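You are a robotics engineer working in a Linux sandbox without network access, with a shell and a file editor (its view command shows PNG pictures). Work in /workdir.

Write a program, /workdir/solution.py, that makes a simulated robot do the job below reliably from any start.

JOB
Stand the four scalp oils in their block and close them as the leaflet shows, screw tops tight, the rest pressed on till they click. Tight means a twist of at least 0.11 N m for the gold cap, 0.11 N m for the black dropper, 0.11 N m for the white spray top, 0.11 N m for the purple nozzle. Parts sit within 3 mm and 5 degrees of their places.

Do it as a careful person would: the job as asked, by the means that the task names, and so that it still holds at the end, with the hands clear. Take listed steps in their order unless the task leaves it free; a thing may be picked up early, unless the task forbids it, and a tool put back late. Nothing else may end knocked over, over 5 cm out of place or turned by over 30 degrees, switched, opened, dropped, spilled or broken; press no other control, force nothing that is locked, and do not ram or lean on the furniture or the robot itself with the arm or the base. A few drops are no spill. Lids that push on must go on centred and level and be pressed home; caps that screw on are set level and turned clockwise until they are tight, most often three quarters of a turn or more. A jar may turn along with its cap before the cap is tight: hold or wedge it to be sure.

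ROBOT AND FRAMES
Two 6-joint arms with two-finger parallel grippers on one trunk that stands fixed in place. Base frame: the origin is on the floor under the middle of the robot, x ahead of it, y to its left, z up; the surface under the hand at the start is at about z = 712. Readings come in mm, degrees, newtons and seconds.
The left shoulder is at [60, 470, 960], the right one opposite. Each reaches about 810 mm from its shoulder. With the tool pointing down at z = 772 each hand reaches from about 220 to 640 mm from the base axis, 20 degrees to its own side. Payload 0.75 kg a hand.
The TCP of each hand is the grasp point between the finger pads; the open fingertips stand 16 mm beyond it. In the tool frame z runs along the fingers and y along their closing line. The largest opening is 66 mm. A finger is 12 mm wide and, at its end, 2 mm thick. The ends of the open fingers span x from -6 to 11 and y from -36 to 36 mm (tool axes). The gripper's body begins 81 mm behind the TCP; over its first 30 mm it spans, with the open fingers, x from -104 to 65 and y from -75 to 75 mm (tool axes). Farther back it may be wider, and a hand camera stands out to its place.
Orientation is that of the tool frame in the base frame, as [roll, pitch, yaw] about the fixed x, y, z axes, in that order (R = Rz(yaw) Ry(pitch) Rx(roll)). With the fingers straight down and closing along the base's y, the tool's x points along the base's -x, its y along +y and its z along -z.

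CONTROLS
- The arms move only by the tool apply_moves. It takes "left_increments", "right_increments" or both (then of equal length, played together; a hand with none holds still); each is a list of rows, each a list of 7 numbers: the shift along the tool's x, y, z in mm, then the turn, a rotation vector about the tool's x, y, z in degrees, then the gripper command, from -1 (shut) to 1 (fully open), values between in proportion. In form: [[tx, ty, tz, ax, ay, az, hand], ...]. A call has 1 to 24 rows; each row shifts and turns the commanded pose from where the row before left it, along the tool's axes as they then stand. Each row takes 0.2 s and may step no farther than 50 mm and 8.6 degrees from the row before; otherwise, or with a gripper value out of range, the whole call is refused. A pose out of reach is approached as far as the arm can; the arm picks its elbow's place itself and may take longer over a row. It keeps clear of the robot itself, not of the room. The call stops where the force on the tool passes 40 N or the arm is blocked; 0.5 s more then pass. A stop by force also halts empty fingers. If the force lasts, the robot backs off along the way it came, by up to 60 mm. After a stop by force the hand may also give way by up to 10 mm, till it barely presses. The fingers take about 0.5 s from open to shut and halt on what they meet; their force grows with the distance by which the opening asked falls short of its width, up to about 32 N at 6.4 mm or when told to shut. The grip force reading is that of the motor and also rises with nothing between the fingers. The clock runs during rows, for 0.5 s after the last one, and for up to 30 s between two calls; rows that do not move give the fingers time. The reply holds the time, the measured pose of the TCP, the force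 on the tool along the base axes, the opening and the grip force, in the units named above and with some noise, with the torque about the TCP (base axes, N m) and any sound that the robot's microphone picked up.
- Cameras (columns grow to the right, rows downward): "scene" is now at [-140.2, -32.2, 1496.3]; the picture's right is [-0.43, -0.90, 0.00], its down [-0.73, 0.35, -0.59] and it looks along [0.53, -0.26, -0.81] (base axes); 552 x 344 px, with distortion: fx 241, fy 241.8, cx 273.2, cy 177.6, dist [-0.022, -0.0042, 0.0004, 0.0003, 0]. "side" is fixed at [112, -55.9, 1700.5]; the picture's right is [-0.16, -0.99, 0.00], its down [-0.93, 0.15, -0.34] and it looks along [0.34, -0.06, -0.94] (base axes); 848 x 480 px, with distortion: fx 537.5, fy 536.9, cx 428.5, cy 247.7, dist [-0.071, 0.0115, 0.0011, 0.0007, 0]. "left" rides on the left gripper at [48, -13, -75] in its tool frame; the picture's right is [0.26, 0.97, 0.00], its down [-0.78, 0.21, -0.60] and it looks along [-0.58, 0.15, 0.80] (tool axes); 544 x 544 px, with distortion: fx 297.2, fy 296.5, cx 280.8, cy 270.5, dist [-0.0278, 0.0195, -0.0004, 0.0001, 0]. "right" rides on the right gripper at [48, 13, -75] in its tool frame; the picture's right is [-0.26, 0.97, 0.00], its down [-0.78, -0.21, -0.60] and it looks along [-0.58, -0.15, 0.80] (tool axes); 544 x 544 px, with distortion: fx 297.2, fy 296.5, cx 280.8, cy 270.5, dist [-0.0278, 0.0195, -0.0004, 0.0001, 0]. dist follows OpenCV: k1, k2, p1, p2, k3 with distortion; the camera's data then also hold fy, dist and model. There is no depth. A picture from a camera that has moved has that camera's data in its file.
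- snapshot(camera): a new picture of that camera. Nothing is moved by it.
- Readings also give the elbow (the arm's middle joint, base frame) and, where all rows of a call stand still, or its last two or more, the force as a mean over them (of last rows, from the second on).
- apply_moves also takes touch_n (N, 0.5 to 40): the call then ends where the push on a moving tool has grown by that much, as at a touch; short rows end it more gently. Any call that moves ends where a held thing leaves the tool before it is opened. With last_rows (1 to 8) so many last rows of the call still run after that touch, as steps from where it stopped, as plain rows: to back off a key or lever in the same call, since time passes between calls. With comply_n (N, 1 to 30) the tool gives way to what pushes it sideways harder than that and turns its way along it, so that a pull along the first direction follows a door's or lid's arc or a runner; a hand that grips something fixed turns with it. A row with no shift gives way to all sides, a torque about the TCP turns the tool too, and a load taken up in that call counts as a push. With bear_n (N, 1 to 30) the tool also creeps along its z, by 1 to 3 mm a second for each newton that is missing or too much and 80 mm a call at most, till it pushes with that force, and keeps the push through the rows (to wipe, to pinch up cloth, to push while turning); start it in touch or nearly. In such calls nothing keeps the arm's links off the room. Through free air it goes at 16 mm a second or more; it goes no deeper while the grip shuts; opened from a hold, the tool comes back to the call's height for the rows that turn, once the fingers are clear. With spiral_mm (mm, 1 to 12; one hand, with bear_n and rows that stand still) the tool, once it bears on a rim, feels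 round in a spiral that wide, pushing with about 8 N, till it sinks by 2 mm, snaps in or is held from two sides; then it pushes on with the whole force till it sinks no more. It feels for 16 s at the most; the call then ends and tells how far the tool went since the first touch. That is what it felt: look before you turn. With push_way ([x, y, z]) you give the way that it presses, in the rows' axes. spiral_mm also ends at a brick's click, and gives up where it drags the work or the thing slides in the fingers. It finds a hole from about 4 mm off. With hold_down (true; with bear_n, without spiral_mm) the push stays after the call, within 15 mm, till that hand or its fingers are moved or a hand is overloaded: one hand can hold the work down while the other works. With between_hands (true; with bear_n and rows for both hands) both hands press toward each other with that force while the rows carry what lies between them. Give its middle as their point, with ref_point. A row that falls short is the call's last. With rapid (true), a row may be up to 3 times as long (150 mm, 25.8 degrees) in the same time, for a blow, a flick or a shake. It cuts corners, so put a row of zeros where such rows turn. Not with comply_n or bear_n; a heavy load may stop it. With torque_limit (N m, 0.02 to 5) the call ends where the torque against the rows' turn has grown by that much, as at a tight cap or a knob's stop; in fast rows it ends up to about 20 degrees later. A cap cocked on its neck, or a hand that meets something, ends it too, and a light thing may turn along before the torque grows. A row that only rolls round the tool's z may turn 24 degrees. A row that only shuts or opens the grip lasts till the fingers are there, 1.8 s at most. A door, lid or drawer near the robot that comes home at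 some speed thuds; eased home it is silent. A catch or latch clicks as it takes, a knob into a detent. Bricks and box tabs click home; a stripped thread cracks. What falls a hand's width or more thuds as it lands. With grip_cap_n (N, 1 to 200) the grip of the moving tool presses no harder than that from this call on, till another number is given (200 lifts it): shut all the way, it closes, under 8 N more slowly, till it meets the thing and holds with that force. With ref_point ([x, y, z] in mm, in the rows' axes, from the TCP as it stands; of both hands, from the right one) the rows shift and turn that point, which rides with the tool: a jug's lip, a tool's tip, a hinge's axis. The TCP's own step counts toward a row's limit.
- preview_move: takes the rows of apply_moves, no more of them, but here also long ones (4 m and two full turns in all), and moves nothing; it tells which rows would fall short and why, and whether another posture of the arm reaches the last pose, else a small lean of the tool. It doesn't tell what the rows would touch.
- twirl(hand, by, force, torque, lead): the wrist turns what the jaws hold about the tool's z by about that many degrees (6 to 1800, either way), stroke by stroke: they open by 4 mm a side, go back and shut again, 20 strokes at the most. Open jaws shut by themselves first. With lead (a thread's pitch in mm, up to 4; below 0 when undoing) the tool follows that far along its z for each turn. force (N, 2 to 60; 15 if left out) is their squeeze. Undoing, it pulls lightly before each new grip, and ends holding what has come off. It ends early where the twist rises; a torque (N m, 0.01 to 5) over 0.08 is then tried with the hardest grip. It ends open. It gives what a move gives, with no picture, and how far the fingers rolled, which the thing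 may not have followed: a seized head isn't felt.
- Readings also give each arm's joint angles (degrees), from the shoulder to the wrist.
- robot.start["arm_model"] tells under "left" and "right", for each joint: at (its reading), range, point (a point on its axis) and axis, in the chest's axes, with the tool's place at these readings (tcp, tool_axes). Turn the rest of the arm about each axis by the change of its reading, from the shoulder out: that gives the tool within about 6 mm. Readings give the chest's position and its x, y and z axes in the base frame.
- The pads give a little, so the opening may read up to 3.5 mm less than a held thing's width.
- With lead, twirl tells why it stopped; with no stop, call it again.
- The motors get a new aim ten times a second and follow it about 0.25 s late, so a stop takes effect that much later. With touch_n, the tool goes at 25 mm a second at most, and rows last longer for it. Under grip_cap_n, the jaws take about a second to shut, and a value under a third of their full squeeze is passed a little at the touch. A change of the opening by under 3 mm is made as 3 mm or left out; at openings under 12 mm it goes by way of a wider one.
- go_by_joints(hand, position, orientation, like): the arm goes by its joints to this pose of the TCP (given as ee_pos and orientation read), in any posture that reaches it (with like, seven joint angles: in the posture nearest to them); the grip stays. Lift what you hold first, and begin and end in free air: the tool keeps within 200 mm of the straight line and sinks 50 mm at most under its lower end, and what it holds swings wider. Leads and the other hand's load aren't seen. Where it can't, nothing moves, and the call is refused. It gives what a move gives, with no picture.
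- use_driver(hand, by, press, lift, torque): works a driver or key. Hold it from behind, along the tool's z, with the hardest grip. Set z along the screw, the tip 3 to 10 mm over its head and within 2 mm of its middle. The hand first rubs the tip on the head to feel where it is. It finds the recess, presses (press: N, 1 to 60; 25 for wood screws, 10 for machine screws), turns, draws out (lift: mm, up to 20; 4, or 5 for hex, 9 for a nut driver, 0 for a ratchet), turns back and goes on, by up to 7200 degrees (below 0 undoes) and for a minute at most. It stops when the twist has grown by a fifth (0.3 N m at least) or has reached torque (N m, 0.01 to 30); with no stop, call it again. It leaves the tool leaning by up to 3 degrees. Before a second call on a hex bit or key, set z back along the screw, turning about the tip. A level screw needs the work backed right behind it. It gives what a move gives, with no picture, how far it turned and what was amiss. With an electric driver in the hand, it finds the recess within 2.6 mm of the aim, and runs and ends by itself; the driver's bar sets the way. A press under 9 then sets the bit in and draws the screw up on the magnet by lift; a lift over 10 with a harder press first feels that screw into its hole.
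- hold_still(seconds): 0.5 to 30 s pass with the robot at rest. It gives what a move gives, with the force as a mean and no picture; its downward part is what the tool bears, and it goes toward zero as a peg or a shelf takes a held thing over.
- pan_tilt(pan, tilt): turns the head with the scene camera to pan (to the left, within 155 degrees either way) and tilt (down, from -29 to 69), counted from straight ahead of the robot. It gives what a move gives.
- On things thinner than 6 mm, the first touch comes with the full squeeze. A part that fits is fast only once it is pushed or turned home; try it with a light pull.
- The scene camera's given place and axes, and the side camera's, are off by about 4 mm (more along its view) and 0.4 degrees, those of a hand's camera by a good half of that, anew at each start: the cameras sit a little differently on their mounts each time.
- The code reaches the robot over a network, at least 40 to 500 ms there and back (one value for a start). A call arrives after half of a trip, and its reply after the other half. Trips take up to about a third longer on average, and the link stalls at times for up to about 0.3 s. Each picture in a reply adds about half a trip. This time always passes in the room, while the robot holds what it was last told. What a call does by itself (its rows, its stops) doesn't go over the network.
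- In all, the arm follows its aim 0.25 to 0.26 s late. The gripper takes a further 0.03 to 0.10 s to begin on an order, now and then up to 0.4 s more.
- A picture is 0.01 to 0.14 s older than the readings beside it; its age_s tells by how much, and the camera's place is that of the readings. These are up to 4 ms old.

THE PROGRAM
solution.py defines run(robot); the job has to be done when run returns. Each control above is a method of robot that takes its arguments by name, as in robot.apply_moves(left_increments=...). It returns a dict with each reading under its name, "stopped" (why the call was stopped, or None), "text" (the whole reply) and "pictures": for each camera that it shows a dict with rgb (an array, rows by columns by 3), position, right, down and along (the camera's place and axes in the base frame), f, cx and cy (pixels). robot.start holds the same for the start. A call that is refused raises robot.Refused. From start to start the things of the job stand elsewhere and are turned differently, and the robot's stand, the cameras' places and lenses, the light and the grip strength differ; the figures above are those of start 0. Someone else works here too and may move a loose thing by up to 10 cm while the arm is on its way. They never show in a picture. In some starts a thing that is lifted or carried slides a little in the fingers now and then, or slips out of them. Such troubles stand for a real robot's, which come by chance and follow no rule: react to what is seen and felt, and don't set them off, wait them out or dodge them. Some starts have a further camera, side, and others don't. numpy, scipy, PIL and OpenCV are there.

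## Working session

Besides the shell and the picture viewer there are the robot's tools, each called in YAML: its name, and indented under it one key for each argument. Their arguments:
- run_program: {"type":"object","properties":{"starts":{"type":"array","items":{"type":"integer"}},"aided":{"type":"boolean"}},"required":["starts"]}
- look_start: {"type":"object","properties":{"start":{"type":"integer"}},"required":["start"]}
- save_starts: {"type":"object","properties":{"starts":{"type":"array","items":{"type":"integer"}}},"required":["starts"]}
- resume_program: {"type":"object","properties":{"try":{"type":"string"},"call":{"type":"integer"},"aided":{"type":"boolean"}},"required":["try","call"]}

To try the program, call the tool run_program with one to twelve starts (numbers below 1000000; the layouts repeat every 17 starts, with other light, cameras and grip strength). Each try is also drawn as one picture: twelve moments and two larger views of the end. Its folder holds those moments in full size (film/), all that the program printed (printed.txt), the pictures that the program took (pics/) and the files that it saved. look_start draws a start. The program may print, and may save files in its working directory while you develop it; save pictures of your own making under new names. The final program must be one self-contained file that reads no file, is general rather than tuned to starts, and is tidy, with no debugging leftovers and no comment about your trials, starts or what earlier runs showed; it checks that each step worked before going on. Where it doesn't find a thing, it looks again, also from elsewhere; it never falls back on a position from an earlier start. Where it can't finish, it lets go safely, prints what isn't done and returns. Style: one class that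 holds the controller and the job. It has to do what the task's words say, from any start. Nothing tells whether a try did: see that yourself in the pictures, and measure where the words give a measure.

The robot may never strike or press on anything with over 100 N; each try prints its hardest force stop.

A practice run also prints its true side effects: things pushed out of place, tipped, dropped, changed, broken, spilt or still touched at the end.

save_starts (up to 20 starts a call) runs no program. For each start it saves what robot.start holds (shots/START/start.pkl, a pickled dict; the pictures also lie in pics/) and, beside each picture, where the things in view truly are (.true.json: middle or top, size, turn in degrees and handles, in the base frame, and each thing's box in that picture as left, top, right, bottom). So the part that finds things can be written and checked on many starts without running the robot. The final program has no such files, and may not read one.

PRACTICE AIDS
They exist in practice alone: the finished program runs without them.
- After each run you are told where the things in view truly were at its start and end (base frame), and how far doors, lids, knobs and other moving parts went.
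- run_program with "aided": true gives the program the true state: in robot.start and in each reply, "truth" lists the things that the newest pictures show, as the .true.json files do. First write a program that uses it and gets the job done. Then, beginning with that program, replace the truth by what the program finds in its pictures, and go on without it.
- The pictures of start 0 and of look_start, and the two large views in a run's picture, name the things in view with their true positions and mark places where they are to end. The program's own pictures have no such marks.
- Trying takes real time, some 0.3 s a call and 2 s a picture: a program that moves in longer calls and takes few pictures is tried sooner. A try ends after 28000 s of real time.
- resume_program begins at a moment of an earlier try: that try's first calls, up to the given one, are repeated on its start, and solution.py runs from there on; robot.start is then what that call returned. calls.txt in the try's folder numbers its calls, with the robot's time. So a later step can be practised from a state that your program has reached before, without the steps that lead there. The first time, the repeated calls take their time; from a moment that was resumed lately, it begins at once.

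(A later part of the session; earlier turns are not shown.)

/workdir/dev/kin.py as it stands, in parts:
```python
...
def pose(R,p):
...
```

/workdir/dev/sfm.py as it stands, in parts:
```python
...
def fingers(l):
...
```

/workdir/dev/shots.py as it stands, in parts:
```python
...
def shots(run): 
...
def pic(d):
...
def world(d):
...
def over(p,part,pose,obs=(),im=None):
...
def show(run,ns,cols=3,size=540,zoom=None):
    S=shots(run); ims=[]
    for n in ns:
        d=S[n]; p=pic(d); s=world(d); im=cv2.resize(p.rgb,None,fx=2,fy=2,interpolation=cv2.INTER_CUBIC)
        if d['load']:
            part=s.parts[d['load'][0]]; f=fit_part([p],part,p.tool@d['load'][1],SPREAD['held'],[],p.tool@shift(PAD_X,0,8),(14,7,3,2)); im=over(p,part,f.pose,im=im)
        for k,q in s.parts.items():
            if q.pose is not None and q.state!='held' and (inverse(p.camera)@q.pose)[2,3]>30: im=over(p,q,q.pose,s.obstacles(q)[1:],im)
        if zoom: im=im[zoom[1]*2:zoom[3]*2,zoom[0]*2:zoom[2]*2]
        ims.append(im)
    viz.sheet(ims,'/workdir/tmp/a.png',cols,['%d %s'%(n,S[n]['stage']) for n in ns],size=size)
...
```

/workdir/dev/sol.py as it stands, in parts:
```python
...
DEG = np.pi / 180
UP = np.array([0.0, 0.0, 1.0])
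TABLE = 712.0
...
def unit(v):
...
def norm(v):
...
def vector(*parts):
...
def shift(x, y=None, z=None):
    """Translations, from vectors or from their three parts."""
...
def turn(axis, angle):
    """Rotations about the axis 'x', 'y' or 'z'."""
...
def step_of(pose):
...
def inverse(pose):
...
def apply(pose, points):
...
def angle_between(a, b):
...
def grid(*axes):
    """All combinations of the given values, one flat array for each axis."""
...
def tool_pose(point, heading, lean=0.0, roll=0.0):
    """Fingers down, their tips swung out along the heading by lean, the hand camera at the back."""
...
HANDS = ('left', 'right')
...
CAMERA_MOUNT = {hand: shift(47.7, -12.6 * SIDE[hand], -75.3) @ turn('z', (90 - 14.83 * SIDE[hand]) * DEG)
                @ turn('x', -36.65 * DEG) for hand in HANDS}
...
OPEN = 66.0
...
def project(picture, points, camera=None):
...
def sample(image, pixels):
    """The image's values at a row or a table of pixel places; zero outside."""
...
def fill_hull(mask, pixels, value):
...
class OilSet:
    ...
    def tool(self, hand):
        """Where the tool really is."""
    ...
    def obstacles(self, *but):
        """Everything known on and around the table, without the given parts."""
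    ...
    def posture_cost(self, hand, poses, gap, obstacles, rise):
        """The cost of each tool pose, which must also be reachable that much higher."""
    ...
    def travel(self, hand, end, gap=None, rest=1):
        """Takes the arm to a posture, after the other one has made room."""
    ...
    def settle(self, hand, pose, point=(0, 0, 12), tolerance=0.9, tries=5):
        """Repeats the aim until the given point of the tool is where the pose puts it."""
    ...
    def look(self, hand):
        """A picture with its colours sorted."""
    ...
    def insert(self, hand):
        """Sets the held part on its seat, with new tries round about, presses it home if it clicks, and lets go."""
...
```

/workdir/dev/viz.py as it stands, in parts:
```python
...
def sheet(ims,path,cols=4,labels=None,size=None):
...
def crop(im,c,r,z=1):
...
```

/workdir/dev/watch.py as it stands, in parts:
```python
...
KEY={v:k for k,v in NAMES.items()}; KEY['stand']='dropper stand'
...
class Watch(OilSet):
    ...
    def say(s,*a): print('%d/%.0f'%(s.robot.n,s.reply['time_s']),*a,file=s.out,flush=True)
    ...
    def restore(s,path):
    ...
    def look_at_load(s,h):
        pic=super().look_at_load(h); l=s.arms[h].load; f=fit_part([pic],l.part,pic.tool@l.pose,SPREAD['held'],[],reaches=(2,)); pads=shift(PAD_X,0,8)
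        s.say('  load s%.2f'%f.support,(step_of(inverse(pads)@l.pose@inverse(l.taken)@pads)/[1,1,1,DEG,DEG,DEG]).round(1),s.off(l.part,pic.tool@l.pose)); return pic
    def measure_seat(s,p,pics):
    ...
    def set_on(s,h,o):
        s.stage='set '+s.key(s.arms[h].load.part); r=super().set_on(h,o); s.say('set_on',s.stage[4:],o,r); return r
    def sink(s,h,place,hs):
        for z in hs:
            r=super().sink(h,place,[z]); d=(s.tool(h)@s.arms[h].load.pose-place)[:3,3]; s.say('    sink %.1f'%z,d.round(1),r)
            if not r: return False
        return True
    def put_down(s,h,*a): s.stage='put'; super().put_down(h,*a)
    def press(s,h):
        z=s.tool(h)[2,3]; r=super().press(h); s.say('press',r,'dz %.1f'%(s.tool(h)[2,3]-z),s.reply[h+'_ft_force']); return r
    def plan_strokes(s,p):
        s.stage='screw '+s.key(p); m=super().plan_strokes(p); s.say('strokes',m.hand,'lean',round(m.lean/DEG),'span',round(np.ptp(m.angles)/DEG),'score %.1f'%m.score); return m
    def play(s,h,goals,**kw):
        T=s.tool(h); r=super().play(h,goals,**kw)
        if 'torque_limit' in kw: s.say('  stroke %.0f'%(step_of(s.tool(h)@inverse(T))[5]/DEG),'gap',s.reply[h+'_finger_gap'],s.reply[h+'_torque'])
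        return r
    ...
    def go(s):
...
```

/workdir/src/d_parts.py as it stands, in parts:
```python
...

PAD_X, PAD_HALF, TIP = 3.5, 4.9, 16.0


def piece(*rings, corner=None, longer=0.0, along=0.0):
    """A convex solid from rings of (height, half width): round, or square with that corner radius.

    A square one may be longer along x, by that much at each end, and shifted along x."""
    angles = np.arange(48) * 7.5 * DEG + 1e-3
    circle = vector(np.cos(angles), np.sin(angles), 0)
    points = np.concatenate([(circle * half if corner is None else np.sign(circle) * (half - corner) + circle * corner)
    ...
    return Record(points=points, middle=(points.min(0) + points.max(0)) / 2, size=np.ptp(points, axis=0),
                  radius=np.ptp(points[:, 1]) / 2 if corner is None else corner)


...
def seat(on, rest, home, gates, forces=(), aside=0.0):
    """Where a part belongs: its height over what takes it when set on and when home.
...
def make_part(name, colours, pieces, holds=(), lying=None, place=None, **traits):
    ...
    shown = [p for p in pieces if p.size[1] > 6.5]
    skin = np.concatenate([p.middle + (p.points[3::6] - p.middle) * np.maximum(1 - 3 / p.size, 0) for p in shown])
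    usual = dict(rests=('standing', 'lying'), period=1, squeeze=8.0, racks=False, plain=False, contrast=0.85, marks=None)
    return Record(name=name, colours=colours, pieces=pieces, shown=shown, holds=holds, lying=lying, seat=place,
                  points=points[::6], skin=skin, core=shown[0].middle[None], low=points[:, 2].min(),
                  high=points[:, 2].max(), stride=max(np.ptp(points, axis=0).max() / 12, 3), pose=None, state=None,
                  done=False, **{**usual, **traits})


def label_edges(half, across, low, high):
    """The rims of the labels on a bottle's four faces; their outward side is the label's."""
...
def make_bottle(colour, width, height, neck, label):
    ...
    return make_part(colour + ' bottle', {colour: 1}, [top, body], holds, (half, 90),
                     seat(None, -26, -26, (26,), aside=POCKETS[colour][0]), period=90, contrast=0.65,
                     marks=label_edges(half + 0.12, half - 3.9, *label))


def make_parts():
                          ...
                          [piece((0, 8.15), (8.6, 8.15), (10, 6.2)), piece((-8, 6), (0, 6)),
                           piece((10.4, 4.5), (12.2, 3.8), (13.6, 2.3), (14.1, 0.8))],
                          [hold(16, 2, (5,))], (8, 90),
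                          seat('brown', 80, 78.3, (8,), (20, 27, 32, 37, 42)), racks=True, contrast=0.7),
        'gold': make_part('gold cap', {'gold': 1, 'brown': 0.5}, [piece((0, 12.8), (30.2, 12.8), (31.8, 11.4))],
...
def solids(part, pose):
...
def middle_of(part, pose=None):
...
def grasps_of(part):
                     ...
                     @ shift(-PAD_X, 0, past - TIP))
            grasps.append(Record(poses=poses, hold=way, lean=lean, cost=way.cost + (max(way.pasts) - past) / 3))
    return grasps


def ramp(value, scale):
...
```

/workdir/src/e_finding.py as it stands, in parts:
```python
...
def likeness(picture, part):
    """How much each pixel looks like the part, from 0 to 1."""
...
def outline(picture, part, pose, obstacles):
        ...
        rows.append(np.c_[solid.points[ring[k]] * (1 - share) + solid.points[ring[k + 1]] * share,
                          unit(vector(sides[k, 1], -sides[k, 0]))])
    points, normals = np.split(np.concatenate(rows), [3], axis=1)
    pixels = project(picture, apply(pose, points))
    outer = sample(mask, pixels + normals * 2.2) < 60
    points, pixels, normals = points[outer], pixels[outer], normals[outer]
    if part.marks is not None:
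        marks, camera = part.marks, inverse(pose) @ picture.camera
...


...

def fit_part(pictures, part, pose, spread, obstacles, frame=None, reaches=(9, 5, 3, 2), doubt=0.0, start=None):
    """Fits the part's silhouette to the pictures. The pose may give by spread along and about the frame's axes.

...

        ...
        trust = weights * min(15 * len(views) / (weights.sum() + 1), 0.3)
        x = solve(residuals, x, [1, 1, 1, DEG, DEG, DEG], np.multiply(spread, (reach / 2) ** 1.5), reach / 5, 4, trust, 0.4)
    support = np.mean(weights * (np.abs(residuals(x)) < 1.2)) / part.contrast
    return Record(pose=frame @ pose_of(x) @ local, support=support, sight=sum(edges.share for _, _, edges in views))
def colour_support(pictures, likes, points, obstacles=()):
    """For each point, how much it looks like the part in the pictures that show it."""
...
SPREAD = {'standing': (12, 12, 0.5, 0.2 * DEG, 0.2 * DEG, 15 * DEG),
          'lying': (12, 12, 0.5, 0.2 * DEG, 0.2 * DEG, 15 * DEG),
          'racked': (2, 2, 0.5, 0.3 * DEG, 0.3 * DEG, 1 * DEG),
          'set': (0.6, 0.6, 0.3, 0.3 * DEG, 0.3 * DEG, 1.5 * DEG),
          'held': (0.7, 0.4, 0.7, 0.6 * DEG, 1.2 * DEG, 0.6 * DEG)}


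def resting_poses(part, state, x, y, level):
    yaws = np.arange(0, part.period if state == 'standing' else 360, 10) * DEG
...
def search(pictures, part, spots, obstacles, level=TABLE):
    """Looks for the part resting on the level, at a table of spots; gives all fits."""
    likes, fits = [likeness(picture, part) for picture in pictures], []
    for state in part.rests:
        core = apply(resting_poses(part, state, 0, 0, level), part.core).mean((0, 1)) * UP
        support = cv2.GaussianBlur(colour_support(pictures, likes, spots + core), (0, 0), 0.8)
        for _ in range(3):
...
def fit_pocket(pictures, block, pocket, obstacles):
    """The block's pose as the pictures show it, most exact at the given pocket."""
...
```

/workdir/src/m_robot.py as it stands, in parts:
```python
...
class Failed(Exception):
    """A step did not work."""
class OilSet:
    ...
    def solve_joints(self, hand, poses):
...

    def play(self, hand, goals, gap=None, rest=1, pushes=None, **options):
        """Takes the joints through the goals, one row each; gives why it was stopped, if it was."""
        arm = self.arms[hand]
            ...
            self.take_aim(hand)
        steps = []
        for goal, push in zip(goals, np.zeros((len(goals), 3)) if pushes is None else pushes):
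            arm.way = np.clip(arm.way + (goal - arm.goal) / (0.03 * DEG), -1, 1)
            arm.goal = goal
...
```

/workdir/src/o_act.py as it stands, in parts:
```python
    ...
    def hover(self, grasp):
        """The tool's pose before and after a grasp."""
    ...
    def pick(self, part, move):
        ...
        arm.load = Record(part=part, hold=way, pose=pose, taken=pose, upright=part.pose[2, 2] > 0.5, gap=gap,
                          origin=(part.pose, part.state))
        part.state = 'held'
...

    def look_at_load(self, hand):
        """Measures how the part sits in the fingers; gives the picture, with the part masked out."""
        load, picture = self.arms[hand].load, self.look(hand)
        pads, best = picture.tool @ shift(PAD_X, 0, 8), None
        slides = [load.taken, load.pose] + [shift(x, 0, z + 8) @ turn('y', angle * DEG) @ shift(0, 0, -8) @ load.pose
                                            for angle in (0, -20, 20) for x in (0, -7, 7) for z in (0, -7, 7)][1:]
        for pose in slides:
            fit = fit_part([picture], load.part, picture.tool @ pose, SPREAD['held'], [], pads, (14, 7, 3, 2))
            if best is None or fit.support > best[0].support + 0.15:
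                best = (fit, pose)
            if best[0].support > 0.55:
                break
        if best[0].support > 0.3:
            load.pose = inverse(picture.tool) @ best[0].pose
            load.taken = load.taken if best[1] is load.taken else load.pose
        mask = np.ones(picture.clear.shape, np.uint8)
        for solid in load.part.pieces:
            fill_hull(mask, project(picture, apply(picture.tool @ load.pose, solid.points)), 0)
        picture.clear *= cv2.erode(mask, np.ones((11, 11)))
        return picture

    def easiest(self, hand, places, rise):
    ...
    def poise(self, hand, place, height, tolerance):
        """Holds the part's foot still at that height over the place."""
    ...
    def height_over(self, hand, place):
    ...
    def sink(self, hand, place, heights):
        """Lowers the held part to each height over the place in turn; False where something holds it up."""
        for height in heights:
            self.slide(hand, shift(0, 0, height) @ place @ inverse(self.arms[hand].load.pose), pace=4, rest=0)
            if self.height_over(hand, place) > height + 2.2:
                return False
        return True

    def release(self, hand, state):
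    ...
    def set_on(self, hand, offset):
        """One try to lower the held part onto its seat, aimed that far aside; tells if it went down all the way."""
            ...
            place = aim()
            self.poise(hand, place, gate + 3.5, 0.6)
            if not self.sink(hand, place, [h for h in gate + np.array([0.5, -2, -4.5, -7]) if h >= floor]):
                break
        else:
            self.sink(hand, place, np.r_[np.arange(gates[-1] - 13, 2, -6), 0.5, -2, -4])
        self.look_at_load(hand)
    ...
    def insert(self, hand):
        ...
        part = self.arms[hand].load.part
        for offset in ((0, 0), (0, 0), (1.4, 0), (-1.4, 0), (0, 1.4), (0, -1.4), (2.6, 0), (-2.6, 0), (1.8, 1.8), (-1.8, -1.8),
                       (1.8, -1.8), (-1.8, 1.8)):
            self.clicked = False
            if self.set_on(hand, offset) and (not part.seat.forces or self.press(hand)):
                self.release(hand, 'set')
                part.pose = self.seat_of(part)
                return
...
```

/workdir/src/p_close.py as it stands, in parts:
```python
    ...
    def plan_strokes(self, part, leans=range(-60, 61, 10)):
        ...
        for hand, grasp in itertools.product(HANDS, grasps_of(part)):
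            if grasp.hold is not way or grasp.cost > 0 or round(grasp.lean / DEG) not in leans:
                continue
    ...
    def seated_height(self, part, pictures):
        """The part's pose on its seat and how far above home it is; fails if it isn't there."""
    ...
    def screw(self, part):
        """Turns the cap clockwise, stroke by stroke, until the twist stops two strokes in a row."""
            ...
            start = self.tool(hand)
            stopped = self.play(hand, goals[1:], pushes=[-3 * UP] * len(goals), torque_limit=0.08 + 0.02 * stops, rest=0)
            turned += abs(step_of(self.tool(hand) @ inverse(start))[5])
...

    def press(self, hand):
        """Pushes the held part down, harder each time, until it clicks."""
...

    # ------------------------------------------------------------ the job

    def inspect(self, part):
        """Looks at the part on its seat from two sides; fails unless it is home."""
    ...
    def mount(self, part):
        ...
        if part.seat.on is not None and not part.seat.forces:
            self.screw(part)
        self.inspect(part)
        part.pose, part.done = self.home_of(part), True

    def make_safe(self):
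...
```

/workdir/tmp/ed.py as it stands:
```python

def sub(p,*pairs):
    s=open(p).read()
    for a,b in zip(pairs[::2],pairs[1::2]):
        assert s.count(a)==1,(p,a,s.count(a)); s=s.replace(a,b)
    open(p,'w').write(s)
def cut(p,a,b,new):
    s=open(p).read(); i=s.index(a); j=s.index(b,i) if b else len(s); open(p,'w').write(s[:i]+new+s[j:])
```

```bash
cd /workdir; sed -n 7,30p runs/015_start5/printed.txt | cut -c1-200; echo; cat runs/016_start5/printed.txt | cut -c1-200; echo; cat runs/014_start5/printed.txt | cut -c1-200
```

```text
plan plug left -45 set [447.66 186.73 800.  ] 6.0
lifted [ 408.96 -142.68  840.86] [408.0, -143.0, 843.0] 13.0 3 gap 15.1 17.7 [ 1.2 -1.6 -2.8] [-0.1  -0.02  0.1 ] []
fix [-0.22 -0.9   1.84]
in [444.86 186.31 804.9 ] [445.0, 186.0, 805.0] -44.0 3 gap 15.1 17.2 [-4.3  1.8  4.1] [ 0.03  0.03 -0.07] []
press 5 [445.44 186.22 804.65] [445.0, 186.0, 804.0] -44.0 3 gap 15.1 17.9 [-1.27  0.86  5.3 ] [-0.01  0.21 -0.09] []
press 10 [445.83 185.82 803.97] [446.0, 186.0, 804.0] -44.0 0 gap 15.1 16.6 [ 3.08 -0.67  9.65] [-0.07  0.19 -0.11] []
press 15 [445.92 185.92 803.95] [446.0, 186.0, 804.0] -44.0 0 gap 15.1 16.4 [-2.76  0.56 11.16] [-0.17  0.07  0.09] []
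press 20 [446.24 185.86 803.82] [446.0, 186.0, 804.0] -44.0 1 gap 15.1 16.8 [-0.46  0.   14.48] [-0.14  0.08  0.06] []
press 25 [446.27 185.84 803.74] [446.0, 186.0, 804.0] -44.0 1 gap 15.1 16.7 [-1.39  0.69 18.69] [-0.17  0.17  0.01] []
press 30 [446.31 185.83 803.61] [446.0, 186.0, 804.0] -44.0 1 gap 15.1 17.3 [-2.31  0.64 22.49] [-0.2   0.2   0.03] []
plug None [446.0, 186.0, 805.0] -44.0 0 gap 28.1 0.0 [ 0.3 -1.1 -1.8] [-0.05 -0.1   0.06] []
saved plug t 308.3
Traceback (most recent call last):
  File "solution.py", line 10, in run
    m=s.fetch('gold',P['brown'].pose@shift(0,0,68),40); h=m.hand; T=s.approach(h,m.place,30); s.show(h,'gold')
  File "/workdir/dev/probe.py", line 87, in fetch
    m=s.plan(p,goal,rise); h=m.hand; print('plan',k,h,round(m.lean/DEG),m.state,m.place[:3,3],round(m.cost,1)); s.pick(p,m); s.rep(h,'lifted')
  File "/workdir/dev/sol.py", line 817, in plan
    raise Failed(f'no way was found to move the {part.name}')
sol.Failed: no way was found to move the gold cap

left 0.0
press 10 [445.85 186.25 804.91] [446.0, 186.0, 804.0] -44.0 0 gap 15.1 16.6 [-0.45 -0.06  3.31] [-0.1  -0.13  0.02] []
press 20 [445.57 186.35 804.63] [446.0, 186.0, 804.0] -44.0 0 gap 15.1 16.8 [ 1.43 -1.45 13.41] [-0.02  0.14  0.04] []
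press 28 [444.75 186.61 801.02] [445.0, 187.0, 803.0] -44.0 0 gap 15.1 16.4 [ 3.22 -2.51 17.96] [-0.06  0.13  0.03] ['heard: snap']
plug None [445.0, 187.0, 803.0] -44.0 0 gap 28.1 0.1 [ 2.5 -0.9 -2.1] [-0.03  0.02  0.01] []
saved plug2 t 329.7
plan gold left -60 set [447.66 186.73 788.  ] 9.4
lifted [588.75 106.61 769.32] [589.0, 106.0, 769.0] -65.0 89 gap 23.7 22.4 [ 6.6 -5.2 -4.5] [-0.07 -0.07 -0.09] []
fix [-0.35 -0.78 -0.22]
20 [447.13 186.19 824.96] [448.0, 187.0, 824.0] -46.0 0 gap 23.7 23.0 [-4.6  1.4  2. ] [ 0.01  0.11 -0.11] []
14 [448.25 184.38 824.57] [449.0, 185.0, 824.0] -45.0 0 gap 23.7 22.6 [-2.3  1.3  8.2] [-0.09  0.24 -0.13] []
10 [448.55 185.25 816.94] [449.0, 186.0, 817.0] -45.0 1 gap 23.7 23.0 [-2.   1.7  1.8] [-0.09  0.11 -0.05] []
7 [447.87 185.38 813.28] [448.0, 186.0, 813.0] -45.0 1 gap 23.7 22.9 [-2.5  0.4  0.6] [-0.02  0.09 -0.03] []
4 [447.27 185.65 810.04] [448.0, 186.0, 810.0] -45.0 1 gap 23.7 22.3 [-3.7  1.5  1.2] [-0.08  0.12 -0.02] []
1 [446.87 185.09 807.68] [447.0, 186.0, 807.0] -46.0 0 gap 23.7 23.1 [-4.8  1.2  3.9] [ 0.03  0.08 -0.08] []
-2 [447.13 184.97 807.53] [447.0, 185.0, 807.0] -46.0 0 gap 23.7 22.3 [-7.5  4.4  9. ] [ 0.21  0.07 -0.05] []
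saved gold t 404.8

saved three t 213.3
lifted [315.83 158.3  806.48] [0.09 0.09] -107.0 [315.0, 158.0, 807.0] -107.0 0 41.6 [ 0.7 -1.  -4.5] [-59.55  30.31  93.53  18.89  70.85  44.62]
over [445.81  -2.91 808.18] [-0.   -0.43] 90.2 [445.0, 0.0, 809.0] 90.0 1 41.6 [ 0.3 -1.1  0.7] [ -47.14   50.46   55.14  -12.24   61.32 -126.93]
2.4737043628937334
31 [447.86  -6.52 801.95] [-0.38  0.11] 90.1 [448.0, -4.0, 802.0] 90.0 1 41.6 [ 2.9 -2.6 -2. ] [ -47.2    51.41   54.68  -12.53   60.24 -126.49]
27 [445.12  -4.85 795.53] [ 0.28 -0.16] 90.3 [445.0, -3.0, 796.0] 90.0 1 41.6 [0.6 0.6 3.3] [ -47.19   51.68   55.38  -12.86   59.92 -126.48]
24 [445.46  -5.99 795.2 ] [0.21 0.14] 90.4 [445.0, -3.0, 796.0] 90.0 2 41.6 [-0.1 -0.4  4.6] [ -47.2    51.72   55.44  -13.06   59.54 -126.48]
21 [445.75  -7.11 794.85] [0.14 0.34] 90.6 [445.0, -4.0, 795.0] 90.0 2 41.6 [-2.5  3.5  6.3] [ -47.23   51.81   55.39  -13.17   59.28 -126.54]
17 [445.94  -8.48 793.87] [-0.08  0.54] 90.5 [445.0, -5.0, 795.0] 90.0 4 41.6 [-2.4  1.2  8.1] [ -47.32   51.93   55.4   -13.21   58.87 -126.42]
12 [445.93 -11.16 792.27] [-0.4   0.94] 90.3 [445.0, -7.0, 794.0] 90.0 6 41.6 [-0.6 -0.4  8.6] [ -47.47   52.14   55.41  -13.39   58.17 -126.16]
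5 [445.97 -15.   789.95] [-0.72  1.57] 90.4 [445.0, -10.0, 792.0] 91.0 10 41.9 [ 0.4 -2.7 11.7] [ -47.67   52.46   55.43  -13.73   57.13 -126.05]
-1 [445.68 -18.66 787.47] [-1.    2.17] 90.4 [445.0, -12.0, 790.0] 91.0 14 41.9 [ 3.7 -7.  11.8] [ -47.87   52.78   55.48  -14.12   56.15 -125.81]
```

```bash
cd /workdir; cat > tmp/e1.py <<'EOF'
exec(open('tmp/ed.py').read())
sub('src/d_parts.py',
"def piece(*rings, corner=None, longer=0.0, along=0.0):","def piece(*rings, corner=None, longer=0.0, along=0.0, dark=False):",
"A square one may be longer along x, by that much at each end, and shifted along x.","A square one may be longer along x, by that much at each end, and shifted along x.\n    A dark one stands out against the rest of its part.",
"radius=np.ptp(points[:, 1]) / 2 if corner is None else corner)","radius=np.ptp(points[:, 1]) / 2 if corner is None else corner, dark=dark)",
"(13.6, 2.3), (14.1, 0.8))]","(13.6, 2.3), (14.1, 0.8), dark=True)]",
"for p in shown])\n","for p in shown\n                           if not p.dark])\n")
sub('src/e_finding.py',
"""                          unit(vector(sides[k, 1], -sides[k, 0]))])
    points, normals = np.split(np.concatenate(rows), [3], axis=1)
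    pixels = project(picture, apply(pose, points))
    outer = sample(mask, pixels + normals * 2.2) < 60
    points, pixels, normals = points[outer], pixels[outer], normals[outer]
""","""                          unit(vector(sides[k, 1], -sides[k, 0])), np.full(len(k), solid.dark)])
    points, normals, dark = np.split(np.concatenate(rows), [3, 5], axis=1)
    pixels = project(picture, apply(pose, points))
    kept = (sample(mask, pixels + normals * 2.2) < 60) != dark[:, 0]
    points, pixels, normals = points[kept], pixels[kept], (normals * (1 - 2 * dark))[kept]
""",
"doubt=0.0, start=None):\n    \"\"\"Fits","doubt=0.0, start=None):\n    \"\"\"Fits",
"reach / 5, 4, trust, 0.4)","reach / 5, 4, trust,\n                  0.4 * (part.state != 'held'))",
"'held': (0.7, 0.4, 0.7, 0.6 * DEG, 1.2 * DEG, 0.6 * DEG)}","'held': (0.7, 0.2, 0.7, 0.4 * DEG, 0.8 * DEG, 0.4 * DEG),\n          'slid': (1.5, 0.2, 1.5, 0.4 * DEG, 5 * DEG, 0.4 * DEG)}",
)
EOF
python3 tmp/e1.py; python3 dev/build.py
cat > tmp/t17.py <<'EOF'
import sys; sys.path.insert(0,'dev')
from shots import *
S=shots(int(sys.argv[1])); lo,hi=map(int,sys.argv[2:4]); first={}; ims=[]; lab=[]; doubt=float(sys.argv[4])
pads=shift(PAD_X,0,10)
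for n,d in S.items():
    if not d['load'] or not lo<=n<=hi: continue
    k=d['load'][0]; s=world(d); part=s.parts[k]; p=pic(d); taken=first.setdefault(k,d['load'][2])
    v=Record(**{**vars(p),'camera':inverse(p.tool)@p.camera})
    W=s.block@inverse(shift(446,90,746)); t=d['seen'].get(KEY[k])
    out=[]
    for name in ('held','slid'):
        f=fit_part([v],part,taken,SPREAD[name],[],pads,(6,4,2,2),doubt)
        b=fit_pocket([p],s.block,96,s.obstacles()[1:]+solids(part,p.tool@f.pose))
        Wl=b@inverse(s.block)@W; e=(inverse(Wl)@p.tool@f.pose@[0,0,(part.low+part.high)/2,1])[:3]-t['centre'] if t else ''
        out+=['s%.2f'%f.support,(step_of(inverse(pads)@f.pose@inverse(taken)@pads)/[1,1,1,DEG,DEG,DEG]).round(1)[[0,1,2,4]],np.round(e,1),'t%.1f |'%(np.arccos((p.tool@f.pose)[2,2])/DEG)]
    print(n,k,*out,t and t['tilt'])
    c=project(v,middle_of(part,f.pose)[None])[0]; r=50 if k in('plug','tip') else 150; ims.append(viz.crop(over(v,part,f.pose),c*2,r*2,150/r)); lab.append(n)
viz.sheet(ims[:18],'tmp/a.png',6,lab,size=260)
EOF
python3 tmp/t17.py 22 511 570 0.0;python3 tmp/t17.py 22 511 570 0.5
```

```text
525 plug s0.44 [-0.   0.2  0.3  0.1] [-0.3 -0.8 -0.5] t0.0 | s0.63 [-0.1  0.1 -0.4 13. ] [-0.7 -1.9  0.1] t12.9 | 0
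527 plug s0.60 [ 0.1  0.1  0.  -0.1] [-0.9 -0.4 -1.7] t0.2 | s0.71 [-0.4  0.1  0.1  5.1] [-1.  -0.8 -2. ] t5.0 | 0
529 plug s0.51 [ 0.   0.1  0.1 -0.2] [-0.   0.   0.3] t0.4 | s0.60 [-0.5  0.1  0.2  5. ] [-0.2 -0.4 -0.2] t4.9 | 0
532 plug s0.40 [ 0.1  0.1 -0.1 -0. ] [ 0.6 -0.7  0.2] t1.9 | s0.60 [ 0.1  0.  -0.6 12.5] [ 0.1 -1.8  0.7] t10.6 | 2
542 plug s0.41 [0.4 0.2 0.4 0.3] [-0.  -1.5 -0.6] t2.5 | s0.52 [ 0.2  0.1  0.1 10.9] [-0.4 -2.5 -0.4] t8.1 | 7
545 plug s0.42 [0.6 0.1 0.5 0.2] [ 0.2 -1.9 -0.8] t4.4 | s0.56 [ 0.5  0.  -0.   9.8] [-0.1 -2.7 -0.4] t5.2 | 11
547 plug s0.46 [0.5 0.2 0.7 0.1] [-0.5 -0.7 -0.5] t4.7 | s0.57 [ 0.4  0.1  0.2 11.8] [-0.9 -1.8 -0.2] t7.1 | 11
549 plug s0.53 [ 0.1  0.1  0.3 -0.3] [-2.2 -1.  -1.4] t4.8 | s0.55 [ 0.2  0.1  0.2 -1.2] [-2.1 -0.9 -1.3] t5.7 | 11
552 plug s0.52 [ 0.3  0.1  0.2 -0. ] [ 0.1 -0.1 -0.4] t9.1 | s0.55 [0.3 0.1 0.4 8.1] [-0.4 -0.7 -0.5] t1.6 | 16
566 plug s0.53 [ 0.1  0.1  0.6 -0.3] [-0.  -0.7 -0.7] t8.9 | s0.52 [-0.2  0.1  1.2 -1.4] [-0.  -0.7 -1.4] t9.9 | 17
570 plug s0.29 [-0.7 -0.5  0.2 -0. ] [ 1.1 -1.  -4.1] t9.5 | s0.28 [  0.3  -0.4   1.6 -14.4] [ 1.1 -0.8 -4.1] t23.7 | 51
525 plug s0.68 [ 0.1  0.1 -0.2 -0.3] [-0.1 -0.6 -0.1] t0.4 | s0.67 [-0.4  0.2  0.1  6.7] [-0.5 -1.3 -0.6] t6.6 | 0
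527 plug s0.75 [0.  0.1 0.1 0. ] [-0.9 -0.5 -1.8] t0.2 | s0.76 [-0.3  0.1 -0.   4.8] [-0.9 -0.8 -1.9] t4.7 | 0
529 plug s0.71 [-0.1  0.2  0.3  0.1] [-0.1 -0.1  0.1] t0.1 | s0.72 [-0.3  0.1 -0.   4. ] [-0.1 -0.2  0.1] t3.9 | 0
532 plug s0.68 [ 0.1  0.1 -0.2 -0.4] [ 0.7 -0.6  0.3] t2.3 | s0.69 [ 0.1  0.  -0.4  1.3] [ 0.7 -0.6  0.4] t0.7 | 2
542 plug s0.53 [ 0.1  0.1 -0.  -0.4] [ 0.3 -1.  -0.5] t3.2 | s0.56 [0.3 0.1 0.  6.7] [-0.2 -1.9 -0.4] t3.9 | 7
545 plug s0.46 [ 0.3  0.   0.  -0.6] [ 0.5 -1.3 -0.6] t5.2 | s0.67 [ 0.7  0.1  0.3 -6.8] [ 0.6 -1.  -0.4] t11.4 | 11
547 plug s0.60 [ 0.4  0.1  0.4 -0. ] [-0.4 -0.5 -0.3] t4.8 | s0.59 [0.5 0.1 0.1 9.6] [-0.8 -1.5 -0. ] t4.8 | 11
549 plug s0.59 [ 0.1  0.1  0.3 -0.2] [-2.2 -1.  -1.4] t4.7 | s0.60 [-0.   0.1  0.6 -0.3] [-2.2 -1.1 -1.7] t4.8 | 11
552 plug s0.56 [ 0.1  0.   0.3 -0.5] [ 0.2 -0.  -0.5] t9.5 | s0.61 [-0.1  0.1  0.8  1.1] [-0.  -0.3 -1.1] t8.0 | 16
566 plug s0.50 [ 0.1 -0.   0.3 -0.5] [ 0.1 -0.7 -0.6] t9.1 | s0.59 [ 0.2  0.   0.6 -2.8] [ 0.1 -0.6 -0.7] t11.3 | 17
570 plug s0.35 [-0.2 -0.2  0.4 -0.2] [ 0.6 -1.3 -4. ] t9.7 | s0.41 [ 0.4 -0.3  1.5 -6.8] [ 0.6 -1.6 -4.3] t16.2 | 51
```

View /workdir/tmp/a.png

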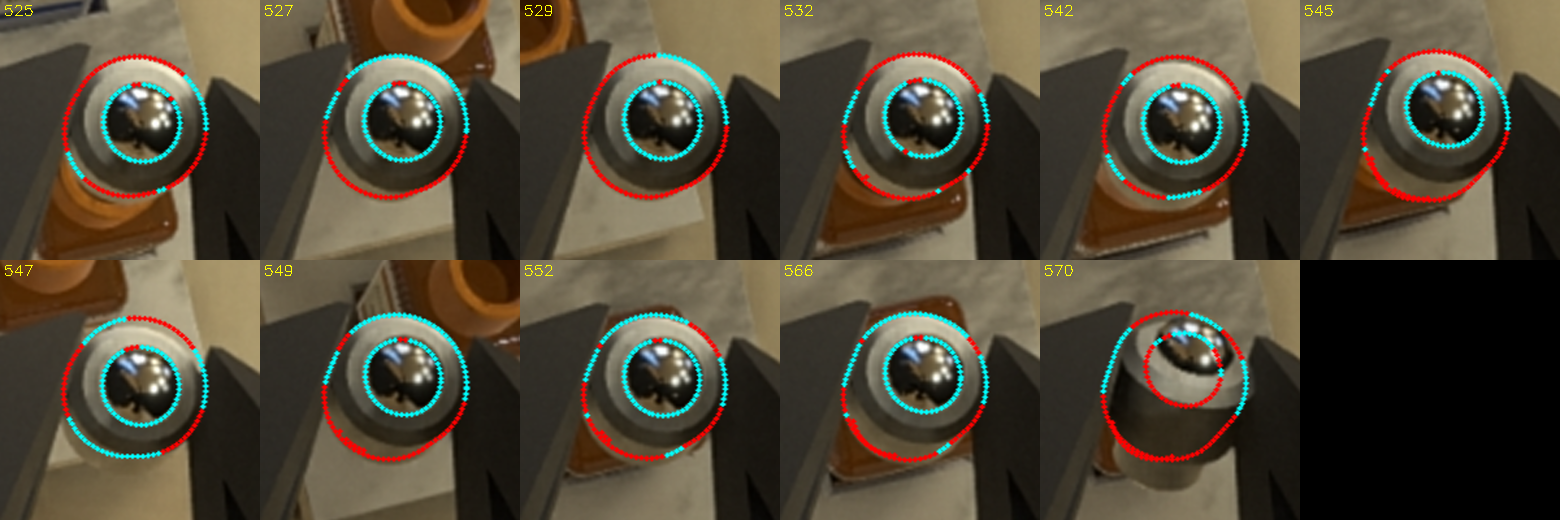

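```bash
cd /workdir; sed -n '/state brown/,/state plug/p' runs/022_start5/log.txt | grep -v "load s\|seat \|refit" | cut -c1-110 | head -90
```

```text
161/367 == state brown
161/367 plan brown left lean 0 w 27 set [447. 187. 720.] cost 4.0 0.1s
174/391 picked gap 26.5 23.7
190/410     sink 26.5 [ 0.9  0.1 26.6] True
191/411     sink 24.0 [ 1.2  0.  24. ] True
192/412     sink 21.5 [ 0.8 -0.4 22.1] True
193/413     sink 19.0 [ 0.5 -0.2 18.4] True
194/414     sink 13.0 [ 0.  -0.3 11. ] True
195/415     sink 7.0 [ 0.2 -0.6  6.5] True
196/416     sink 0.5 [-0.1 -0.2 -0.6] True
197/418     sink -2.0 [-0.  -0.2 -0.8] True
198/418     sink -4.0 [ 0.4 -0.4 -0.9] False
199/418 set_on brown (0, 0) True
207/433 seated brown -0.3 err [ 0.6  0.4 -0.5] tilt 0/0 
207/433 == state blue
207/433 plan blue left lean 5 w 34 set [447. 125. 720.] cost 4.1 0.1s
219/450 picked gap 33.5 22.8
235/470     sink 26.5 [-0.9  0.5 24.7] True
236/471     sink 24.0 [-0.5 -0.9 23.6] True
237/472     sink 21.5 [-0.7 -2.  20.3] True
238/474     sink 19.0 [-0.7 -2.  18.2] True
239/475     sink 13.0 [-0.4 -2.  12.6] True
240/476     sink 7.0 [-0.4 -2.1  6.8] True
241/477     sink 0.5 [-0.5 -2.   0.6] True
242/478     sink -2.0 [-0.5 -2.1 -0.1] True
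243/479     sink -4.0 [-0.2 -2.2 -0.2] False
244/479 set_on blue (0, 0) True
252/493 seated blue -0.0 err [-0.1 -0.3 -0.5] tilt 0/0 
252/493 == state green
252/493 plan green left lean 10 w 38 set [447.  61. 720.] cost 4.1 0.1s
259/505 picked gap 37.7 18.9
275/524     sink 26.5 [ 0.7  0.7 25. ] True
276/526     sink 24.0 [ 0.8  0.1 24.7] True
277/526     sink 21.5 [ 0.8 -1.1 24.2] False
278/526 set_on green (0, 0) False
300/552     sink 26.5 [ 1.7  0.9 25.3] True
301/553     sink 24.0 [ 1.9  0.8 25.3] True
302/554     sink 21.5 [ 2.  -0.6 24.5] False
303/554 set_on green (0, 0) False
321/576     sink 26.5 [-0.4  1.2 25. ] True
322/577     sink 24.0 [-0.4 -0.1 24.8] True
323/578     sink 21.5 [ 0.  -1.3 24.3] False
324/578 set_on green (1.4, 0) False
343/600     sink 26.5 [ 0.8  2.1 24.6] True
344/601     sink 24.0 [ 0.8  1.5 24.5] True
345/602     sink 21.5 [ 1.   0.1 24.2] False
346/602 set_on green (-1.4, 0) False
366/626     sink 26.5 [ 0.4  0.8 24.4] True
367/627     sink 24.0 [ 0.5  0.2 24.2] True
368/628     sink 21.5 [ 0.2 -0.6 23.9] False
369/628 set_on green (0, 1.4) False
386/649     sink 26.5 [ 0.8  1.1 25. ] True
387/650     sink 24.0 [ 1.4  0.3 24.9] True
388/651     sink 21.5 [ 1.5 -1.7 24.4] False
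389/651 set_on green (0, -1.4) False
409/675     sink 26.5 [-0.4  2.2 24.8] True
410/676     sink 24.0 [-0.4  2.  24.7] True
411/677     sink 21.5 [-0.6  0.3 23.9] False
412/677 set_on green (2.6, 0) False
429/698     sink 26.5 [ 0.1  0.7 25.5] True
430/699     sink 24.0 [ 0.4  0.6 25.4] True
431/700     sink 21.5 [ 1.4 -0.6 24.8] False
432/700 set_on green (-2.6, 0) False
447/718     sink 26.5 [-0.8  0.6 24.7] True
448/719     sink 24.0 [-0.5 -0.5 24. ] True
449/720     sink 21.5 [-2.1 -2.1 19.5] True
450/721     sink 19.0 [-2.1 -2.2 17.7] True
451/722     sink 13.0 [-1.6 -2.2 11.4] True
452/723     sink 7.0 [-1.2 -2.2  5.2] True
453/724     sink 0.5 [-1.4 -2.2  0.4] True
454/726     sink -2.0 [-0.9 -2.5  0.2] False
455/726 set_on green (1.8, 1.8) True
463/740 seated green 0.2 err [-0.2  0.3 -0. ] tilt 0/0 
463/740 == state pink
463/740 plan pink left lean -20 w 42 set [447.  -5. 720.] cost 4.4 0.1s
475/757 picked gap 41.6 18.2
494/779     sink 26.5 [-0.7  0.5 22.2] True
495/780     sink 24.0 [-0.7  0.5 19.9] True
496/782     sink 21.5 [-0.7  0.5 18.1] True
497/783     sink 19.0 [-1.   0.6 14.5] True
498/784     sink 13.0 [-1.3  0.5  9.5] True
499/785     sink 7.0 [-1.6  0.4  4.2] True
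500/786     sink 0.5 [-1.8  0.3  0.2] True
501/787     sink -2.0 [-1.6 -0.2  0.1] True
502/788     sink -4.0 [-1.  -1.2  0.1] False
503/788 set_on pink (0, 0) True
511/805 seated pink 0.1 err [0.7 0.3 0.5] tilt 0/0 
511/805 == state plug
```

```bash
cd /workdir; cat > tmp/e2.py <<'EOF'
exec(open('tmp/ed.py').read())
sub('src/d_parts.py',
"contrast=0.85, marks=None)","contrast=0.85,\n                 marks=None, weight=0.0, tries=8)",
"period=90, contrast=0.65,\n                     marks=label_edges(half + 0.12, half - 3.9, *label))","period=90, contrast=0.65,\n                     marks=label_edges(half + 0.12, half - 3.9, *label), weight=1.35e-5 * width ** 2 * shoulder)",
"(20, 27, 32, 37, 42)), racks=True, contrast=0.7)","(20, 27, 32, 37, 42)), racks=True, contrast=0.7, tries=4)",
"""            grasps.append(Record(poses=poses, hold=way, lean=lean, cost=way.cost + (max(way.pasts) - past) / 3))
""","""            eye = poses[0] @ CAMERA_MOUNT['left'][:, 3]
            head_on = ramp(35 * DEG - angle_between(eye[:3], UP), 9 * DEG if -20 < part.low < 0 else 25 * DEG)
            grasps.append(Record(poses=poses, hold=way, lean=lean, cost=way.cost + (max(way.pasts) - past) / 3 + head_on,
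                                 past=past))
""",
"PAD_X, PAD_HALF, TIP = 3.5, 4.9, 16.0\n","PAD_X, PAD_HALF, TIP = 3.5, 4.9, 16.0\nPADS = shift(PAD_X, 0, 10)\n")
sub('src/p_close.py',"if grasp.hold is not way or grasp.cost > 0 or","if grasp.hold is not way or grasp.past < max(way.pasts) or")
sub('src/m_robot.py',
"""        steps = []
        for goal, push in zip(goals, np.zeros((len(goals), 3)) if pushes is None else pushes):
""","""        steps, push = [], UP * ((arm.load.part.weight if arm.load else 0) - push)
        for goal in goals:
""",
"rest=1, pushes=None, **options):\n        \"\"\"Takes the joints through the goals, one row each; gives why it was stopped, if it was.\"\"\"",
"rest=1, push=0.0, **options):\n        \"\"\"Takes the joints through the goals, one row each, pushing down; gives why it was stopped, if it was.\"\"\"")
sub('src/p_close.py',"pushes=[-3 * UP] * len(goals)","push=3")
cut('src/o_act.py',"    def look_at_load","        mask = np.ones(picture.clear.shape",'''    def look_at_load(self, hand):
        """Measures how the part sits in the fingers; gives the picture, with the part masked out."""
        load, picture = self.arms[hand].load, self.look(hand)
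        view = Record(**{**vars(picture), 'camera': inverse(picture.tool) @ picture.camera})
        stay = fit_part([view], load.part, load.taken, load.spread, [], PADS, (6, 4, 2), 0.5, load.pose)
        if stay.support < 0.7:
            down = unit(-picture.tool[2, :3] * [1, 0, 1])
            slides = [shift(down * way) @ PADS @ turn('y', angle * DEG) @ inverse(PADS) @ load.pose
                      for way in (0, 4, 8, 13, -4) for angle in (0, -12, 12, -26, 26)]
            slid = max((fit_part([view], load.part, pose, SPREAD['slid'], [], PADS, (8, 4, 2), 0.5) for pose in slides),
                       key=lambda fit: fit.support)
            if slid.support > max(stay.support + 0.2, 0.55):
                load.pose = slid.pose
                self.loosen(load)
        load.views = load.views[-3:] + [view]
        load.pose = fit_part(load.views, load.part, load.taken, load.spread, [], PADS, (6, 4, 2), 0.5, load.pose).pose
''')
sub('src/o_act.py',
"        picture.clear *= cv2.erode(mask, np.ones((11, 11)))\n        return picture\n",
"""        picture.clear = picture.clear * cv2.erode(mask, np.ones((11, 11)))
        return picture

    @staticmethod
    def loosen(load):
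        \"\"\"Notes that the part may have moved in the fingers.\"\"\"
        load.taken, load.spread, load.views = load.pose, SPREAD['slid'], []
""",
"                          origin=(part.pose, part.state))","                          origin=(part.pose, part.state), spread=SPREAD['held'], views=[])",
"""        for height in heights:
            self.slide(hand, shift(0, 0, height) @ place @ inverse(self.arms[hand].load.pose), pace=4, rest=0)
            if self.height_over(hand, place) > height + 2.2:
                return False
""","""        for k, height in enumerate(heights):
            self.slide(hand, shift(0, 0, height) @ place @ inverse(self.arms[hand].load.pose), pace=4, rest=0)
            if self.height_over(hand, place) > height + (2.2 if k else 1.4):
                return False
""",
"self.poise(hand, place, gate + 3.5, 0.6)","self.poise(hand, place, gate + 2.5, 0.6)",
"""gate + np.array([0.5, -2, -4.5, -7]) if h >= floor]):
                break""","""gate + np.array([-2.2, -4.5, -7]) if h >= floor]):
                self.loosen(self.arms[hand].load)
                break""",
"self.sink(hand, place, np.r_[np.arange(gates[-1] - 13, 2, -6), 0.5, -2, -4])","self.sink(hand, place, np.r_[np.arange(gates[-1] - 13, 2, -6), 0.5, -2])",
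"""        for offset in ((0, 0), (0, 0), (1.4, 0), (-1.4, 0), (0, 1.4), (0, -1.4), (2.6, 0), (-2.6, 0), (1.8, 1.8), (-1.8, -1.8),
                       (1.8, -1.8), (-1.8, 1.8)):
            self.clicked = False
            if self.set_on(hand, offset) and (not part.seat.forces or self.press(hand)):
                self.release(hand, 'set')
""","""        for k in range(part.tries):
            self.clicked, part.misses = False, part.misses + 1
            angle = part.misses * 137.5 * DEG
            if self.set_on(hand, (k > 1) * min(0.5 + k / 4, 2.2) * np.array([np.cos(angle), np.sin(angle)])):
                self.press(hand, part.seat.forces)
                self.release(hand, 'set')
""")
sub('src/d_parts.py',"done=False, **{","done=False, misses=0, **{")
cut('src/p_close.py',"    def press(self","    # ------------------------------------------------------------ the job",'''    def press(self, hand, forces):
        """Pushes down, harder each time, until there is a click or the fingers slide."""
        arm, tool = self.arms[hand], self.tool(hand)
        q = self.solve_joints(hand, tool)
        for force in forces:
            if self.clicked or norm((tool - self.tool(hand))[:3, 3]) > 5:
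                break
            arm.goal, arm.way = q, np.clip((self.solve_joints(hand, shift(0, 0, -1) @ tool) - q) / (0.03 * DEG), -1, 1)
            if self.play(hand, [q], push=force, rest=2):
                break

    def push_home(self, part):
        """Presses the part on its seat with the fingertips until it clicks."""
        gap, top = 0.57 * part.holds[0].width, part.pieces[0].points[:, 2].max()
        lean, heading = (angles * DEG for angles in grid(range(-60, 61, 10), range(0, 360, 15)))
        corner = np.clip(lean / (20 * DEG), -1, 1) * PAD_HALF
        poses = part.pose @ tool_pose(top * UP, heading, lean) @ shift(-PAD_X - corner, 0, -TIP)
        costs = np.array([self.posture_cost(hand, poses, gap, self.obstacles(part), 30) + 3 * abs(lean) for hand in HANDS])
        h, k = np.unravel_index(costs.argmin(), costs.shape)
        hand = HANDS[h]
        if not np.isfinite(costs[h, k]):
            raise Failed(f'no way was found to press the {part.name}')
        self.travel(hand, self.solve_joints(hand, self.hover(poses[k])), gap=OPEN)
        pose, height = self.seated_height(part, [self.look(hand)])
        if height > 4.5:
            raise Failed(f'the {part.name} is not level on its place')
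        tool = shift((pose - part.pose)[:3, 3]) @ poses[k]
        self.slide(hand, shift(0, 0, 15) @ tool, gap=gap, rest=3)
        self.slide(hand, shift(0, 0, 5) @ tool, pace=5, rest=0)
        self.settle(hand, shift(0, 0, 5) @ tool, (0, 0, TIP), 0.7)
        self.slide(hand, shift(0, 0, -2) @ tool, pace=4)
        self.press(hand, part.seat.forces)
        self.slide(hand, self.hover(tool), pace=10)
        if not self.clicked:
            raise Failed(f'the {part.name} did not click')

''')
sub('src/p_close.py',"""            self.screw(part)
        self.inspect(part)""","""            self.screw(part)
        if part.seat.forces and not self.clicked:
            self.push_home(part)
        self.inspect(part)""")
sub('src/e_finding.py',
"""    likes, fits = [likeness(picture, part) for picture in pictures], []
""","""    likes, fits = [likeness(picture, part) for picture in pictures], []
    open_views = [without(picture, obstacles) for picture in pictures]
""",
"colour_support(pictures, likes, spots + core)","colour_support(open_views, likes, spots + core)",
"def resting_poses(",'''def without(picture, things):
    """The picture with the things in front of the camera masked out."""
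    mask = np.ones(picture.clear.shape, np.uint8)
    for thing in things:
        if thing.field is None:
            corners = apply(inverse(thing.into), vector(*grid(*[(-1, 1)] * 3)) * (thing.half + 1))
            if apply(inverse(picture.camera), corners)[:, 2].min() > 20 and corners[:, 2].max() > TABLE + 2:
                fill_hull(mask, project(picture, corners), 0)
    return Record(**{**vars(picture), 'clear': picture.clear * mask})


def resting_poses(''')
sub('dev/watch.py',
"""        for z in hs:
            r=super().sink(h,place,[z]); d=(s.tool(h)@s.arms[h].load.pose-place)[:3,3]; s.say('    sink %.1f'%z,d.round(1),r)
            if not r: return False
        return True
""","""        s.trace=[]; s.place=place; r=super().sink(h,place,hs); s.say('    sink',r,' '.join('%.1f:%s'%(z,d.round(1)) for z,d in zip(hs,s.trace))); s.trace=None; return r
    trace=None
    def slide(s,h,*a,**k):
        super().slide(h,*a,**k)
        if s.trace is not None and s.arms[h].load: s.trace.append((s.tool(h)@s.arms[h].load.pose-s.place)[:3,3])
    def loosen(s,l): s.say('  loosen'); super().loosen(l)
    def push_home(s,p): s.stage='push '+s.key(p); s.say('push_home'); super().push_home(p)
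""",
"""    def press(s,h):
        z=s.tool(h)[2,3]; r=super().press(h); s.say('press',r,'dz %.1f'%(s.tool(h)[2,3]-z),s.reply[h+'_ft_force']); return r
""","""    def press(s,h,F):
        z=s.tool(h)[:3,3]; super().press(h,F)
        if F: s.say('press',s.clicked,(s.tool(h)[:3,3]-z).round(1),s.reply[h+'_ft_force'])
""",
"s.say('set_on',s.stage[4:],o,r)","s.say('set_on',s.stage[4:],np.round(o,1),r)",
"f=fit_part([pic],l.part,pic.tool@l.pose,SPREAD['held'],[],reaches=(2,)); pads=shift(PAD_X,0,8)","f=fit_part(l.views[-1:],l.part,l.pose,SPREAD['held'],[],PADS,(2,),.5); pads=PADS; l.first=getattr(l,'first',l.taken)",
"(step_of(inverse(pads)@l.pose@inverse(l.taken)@pads)/[1,1,1,DEG,DEG,DEG]).round(1)","(step_of(inverse(pads)@l.pose@inverse(l.first)@pads)/[1,1,1,DEG,DEG,DEG]).round(1)[[0,2,4]]",
"if 'torque_limit' in kw:","if kw.get('push',0)>3: s.say('    push',kw['push'],(s.tool(h)-T)[:3,3].round(1),s.reply[h+'_ft_force'])\n        if 'torque_limit' in kw:")
sub('dev/shots.py',"f=fit_part([p],part,p.tool@d['load'][1],SPREAD['held'],[],p.tool@shift(PAD_X,0,8),(14,7,3,2))","f=fit_part([p],part,p.tool@d['load'][1],SPREAD['held'],[],p.tool@PADS,(6,4,2),.5)")
EOF
python3 tmp/e2.py; python3 dev/build.py
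cat > solution.py <<'EOF'
import sys; sys.path.insert(0,'/workdir/dev')
from watch import *
def run(robot):
    s=Watch(robot); s.restore('/workdir/runs/022_start5/state_511.pkl'); s.go()
EOF
python3 - <<'EOF'
import sys; sys.path.insert(0,'/workdir/dev')
from watch import *
t=tool_pose([0,0,0],0,30*DEG)
print((t@[4.9,0,0,1]).round(2),(t@[-4.9,0,0,1]).round(2))
EOF
```

```text
[-4.24  0.   -2.45  1.  ] [4.24 0.   2.45 1.  ]
```

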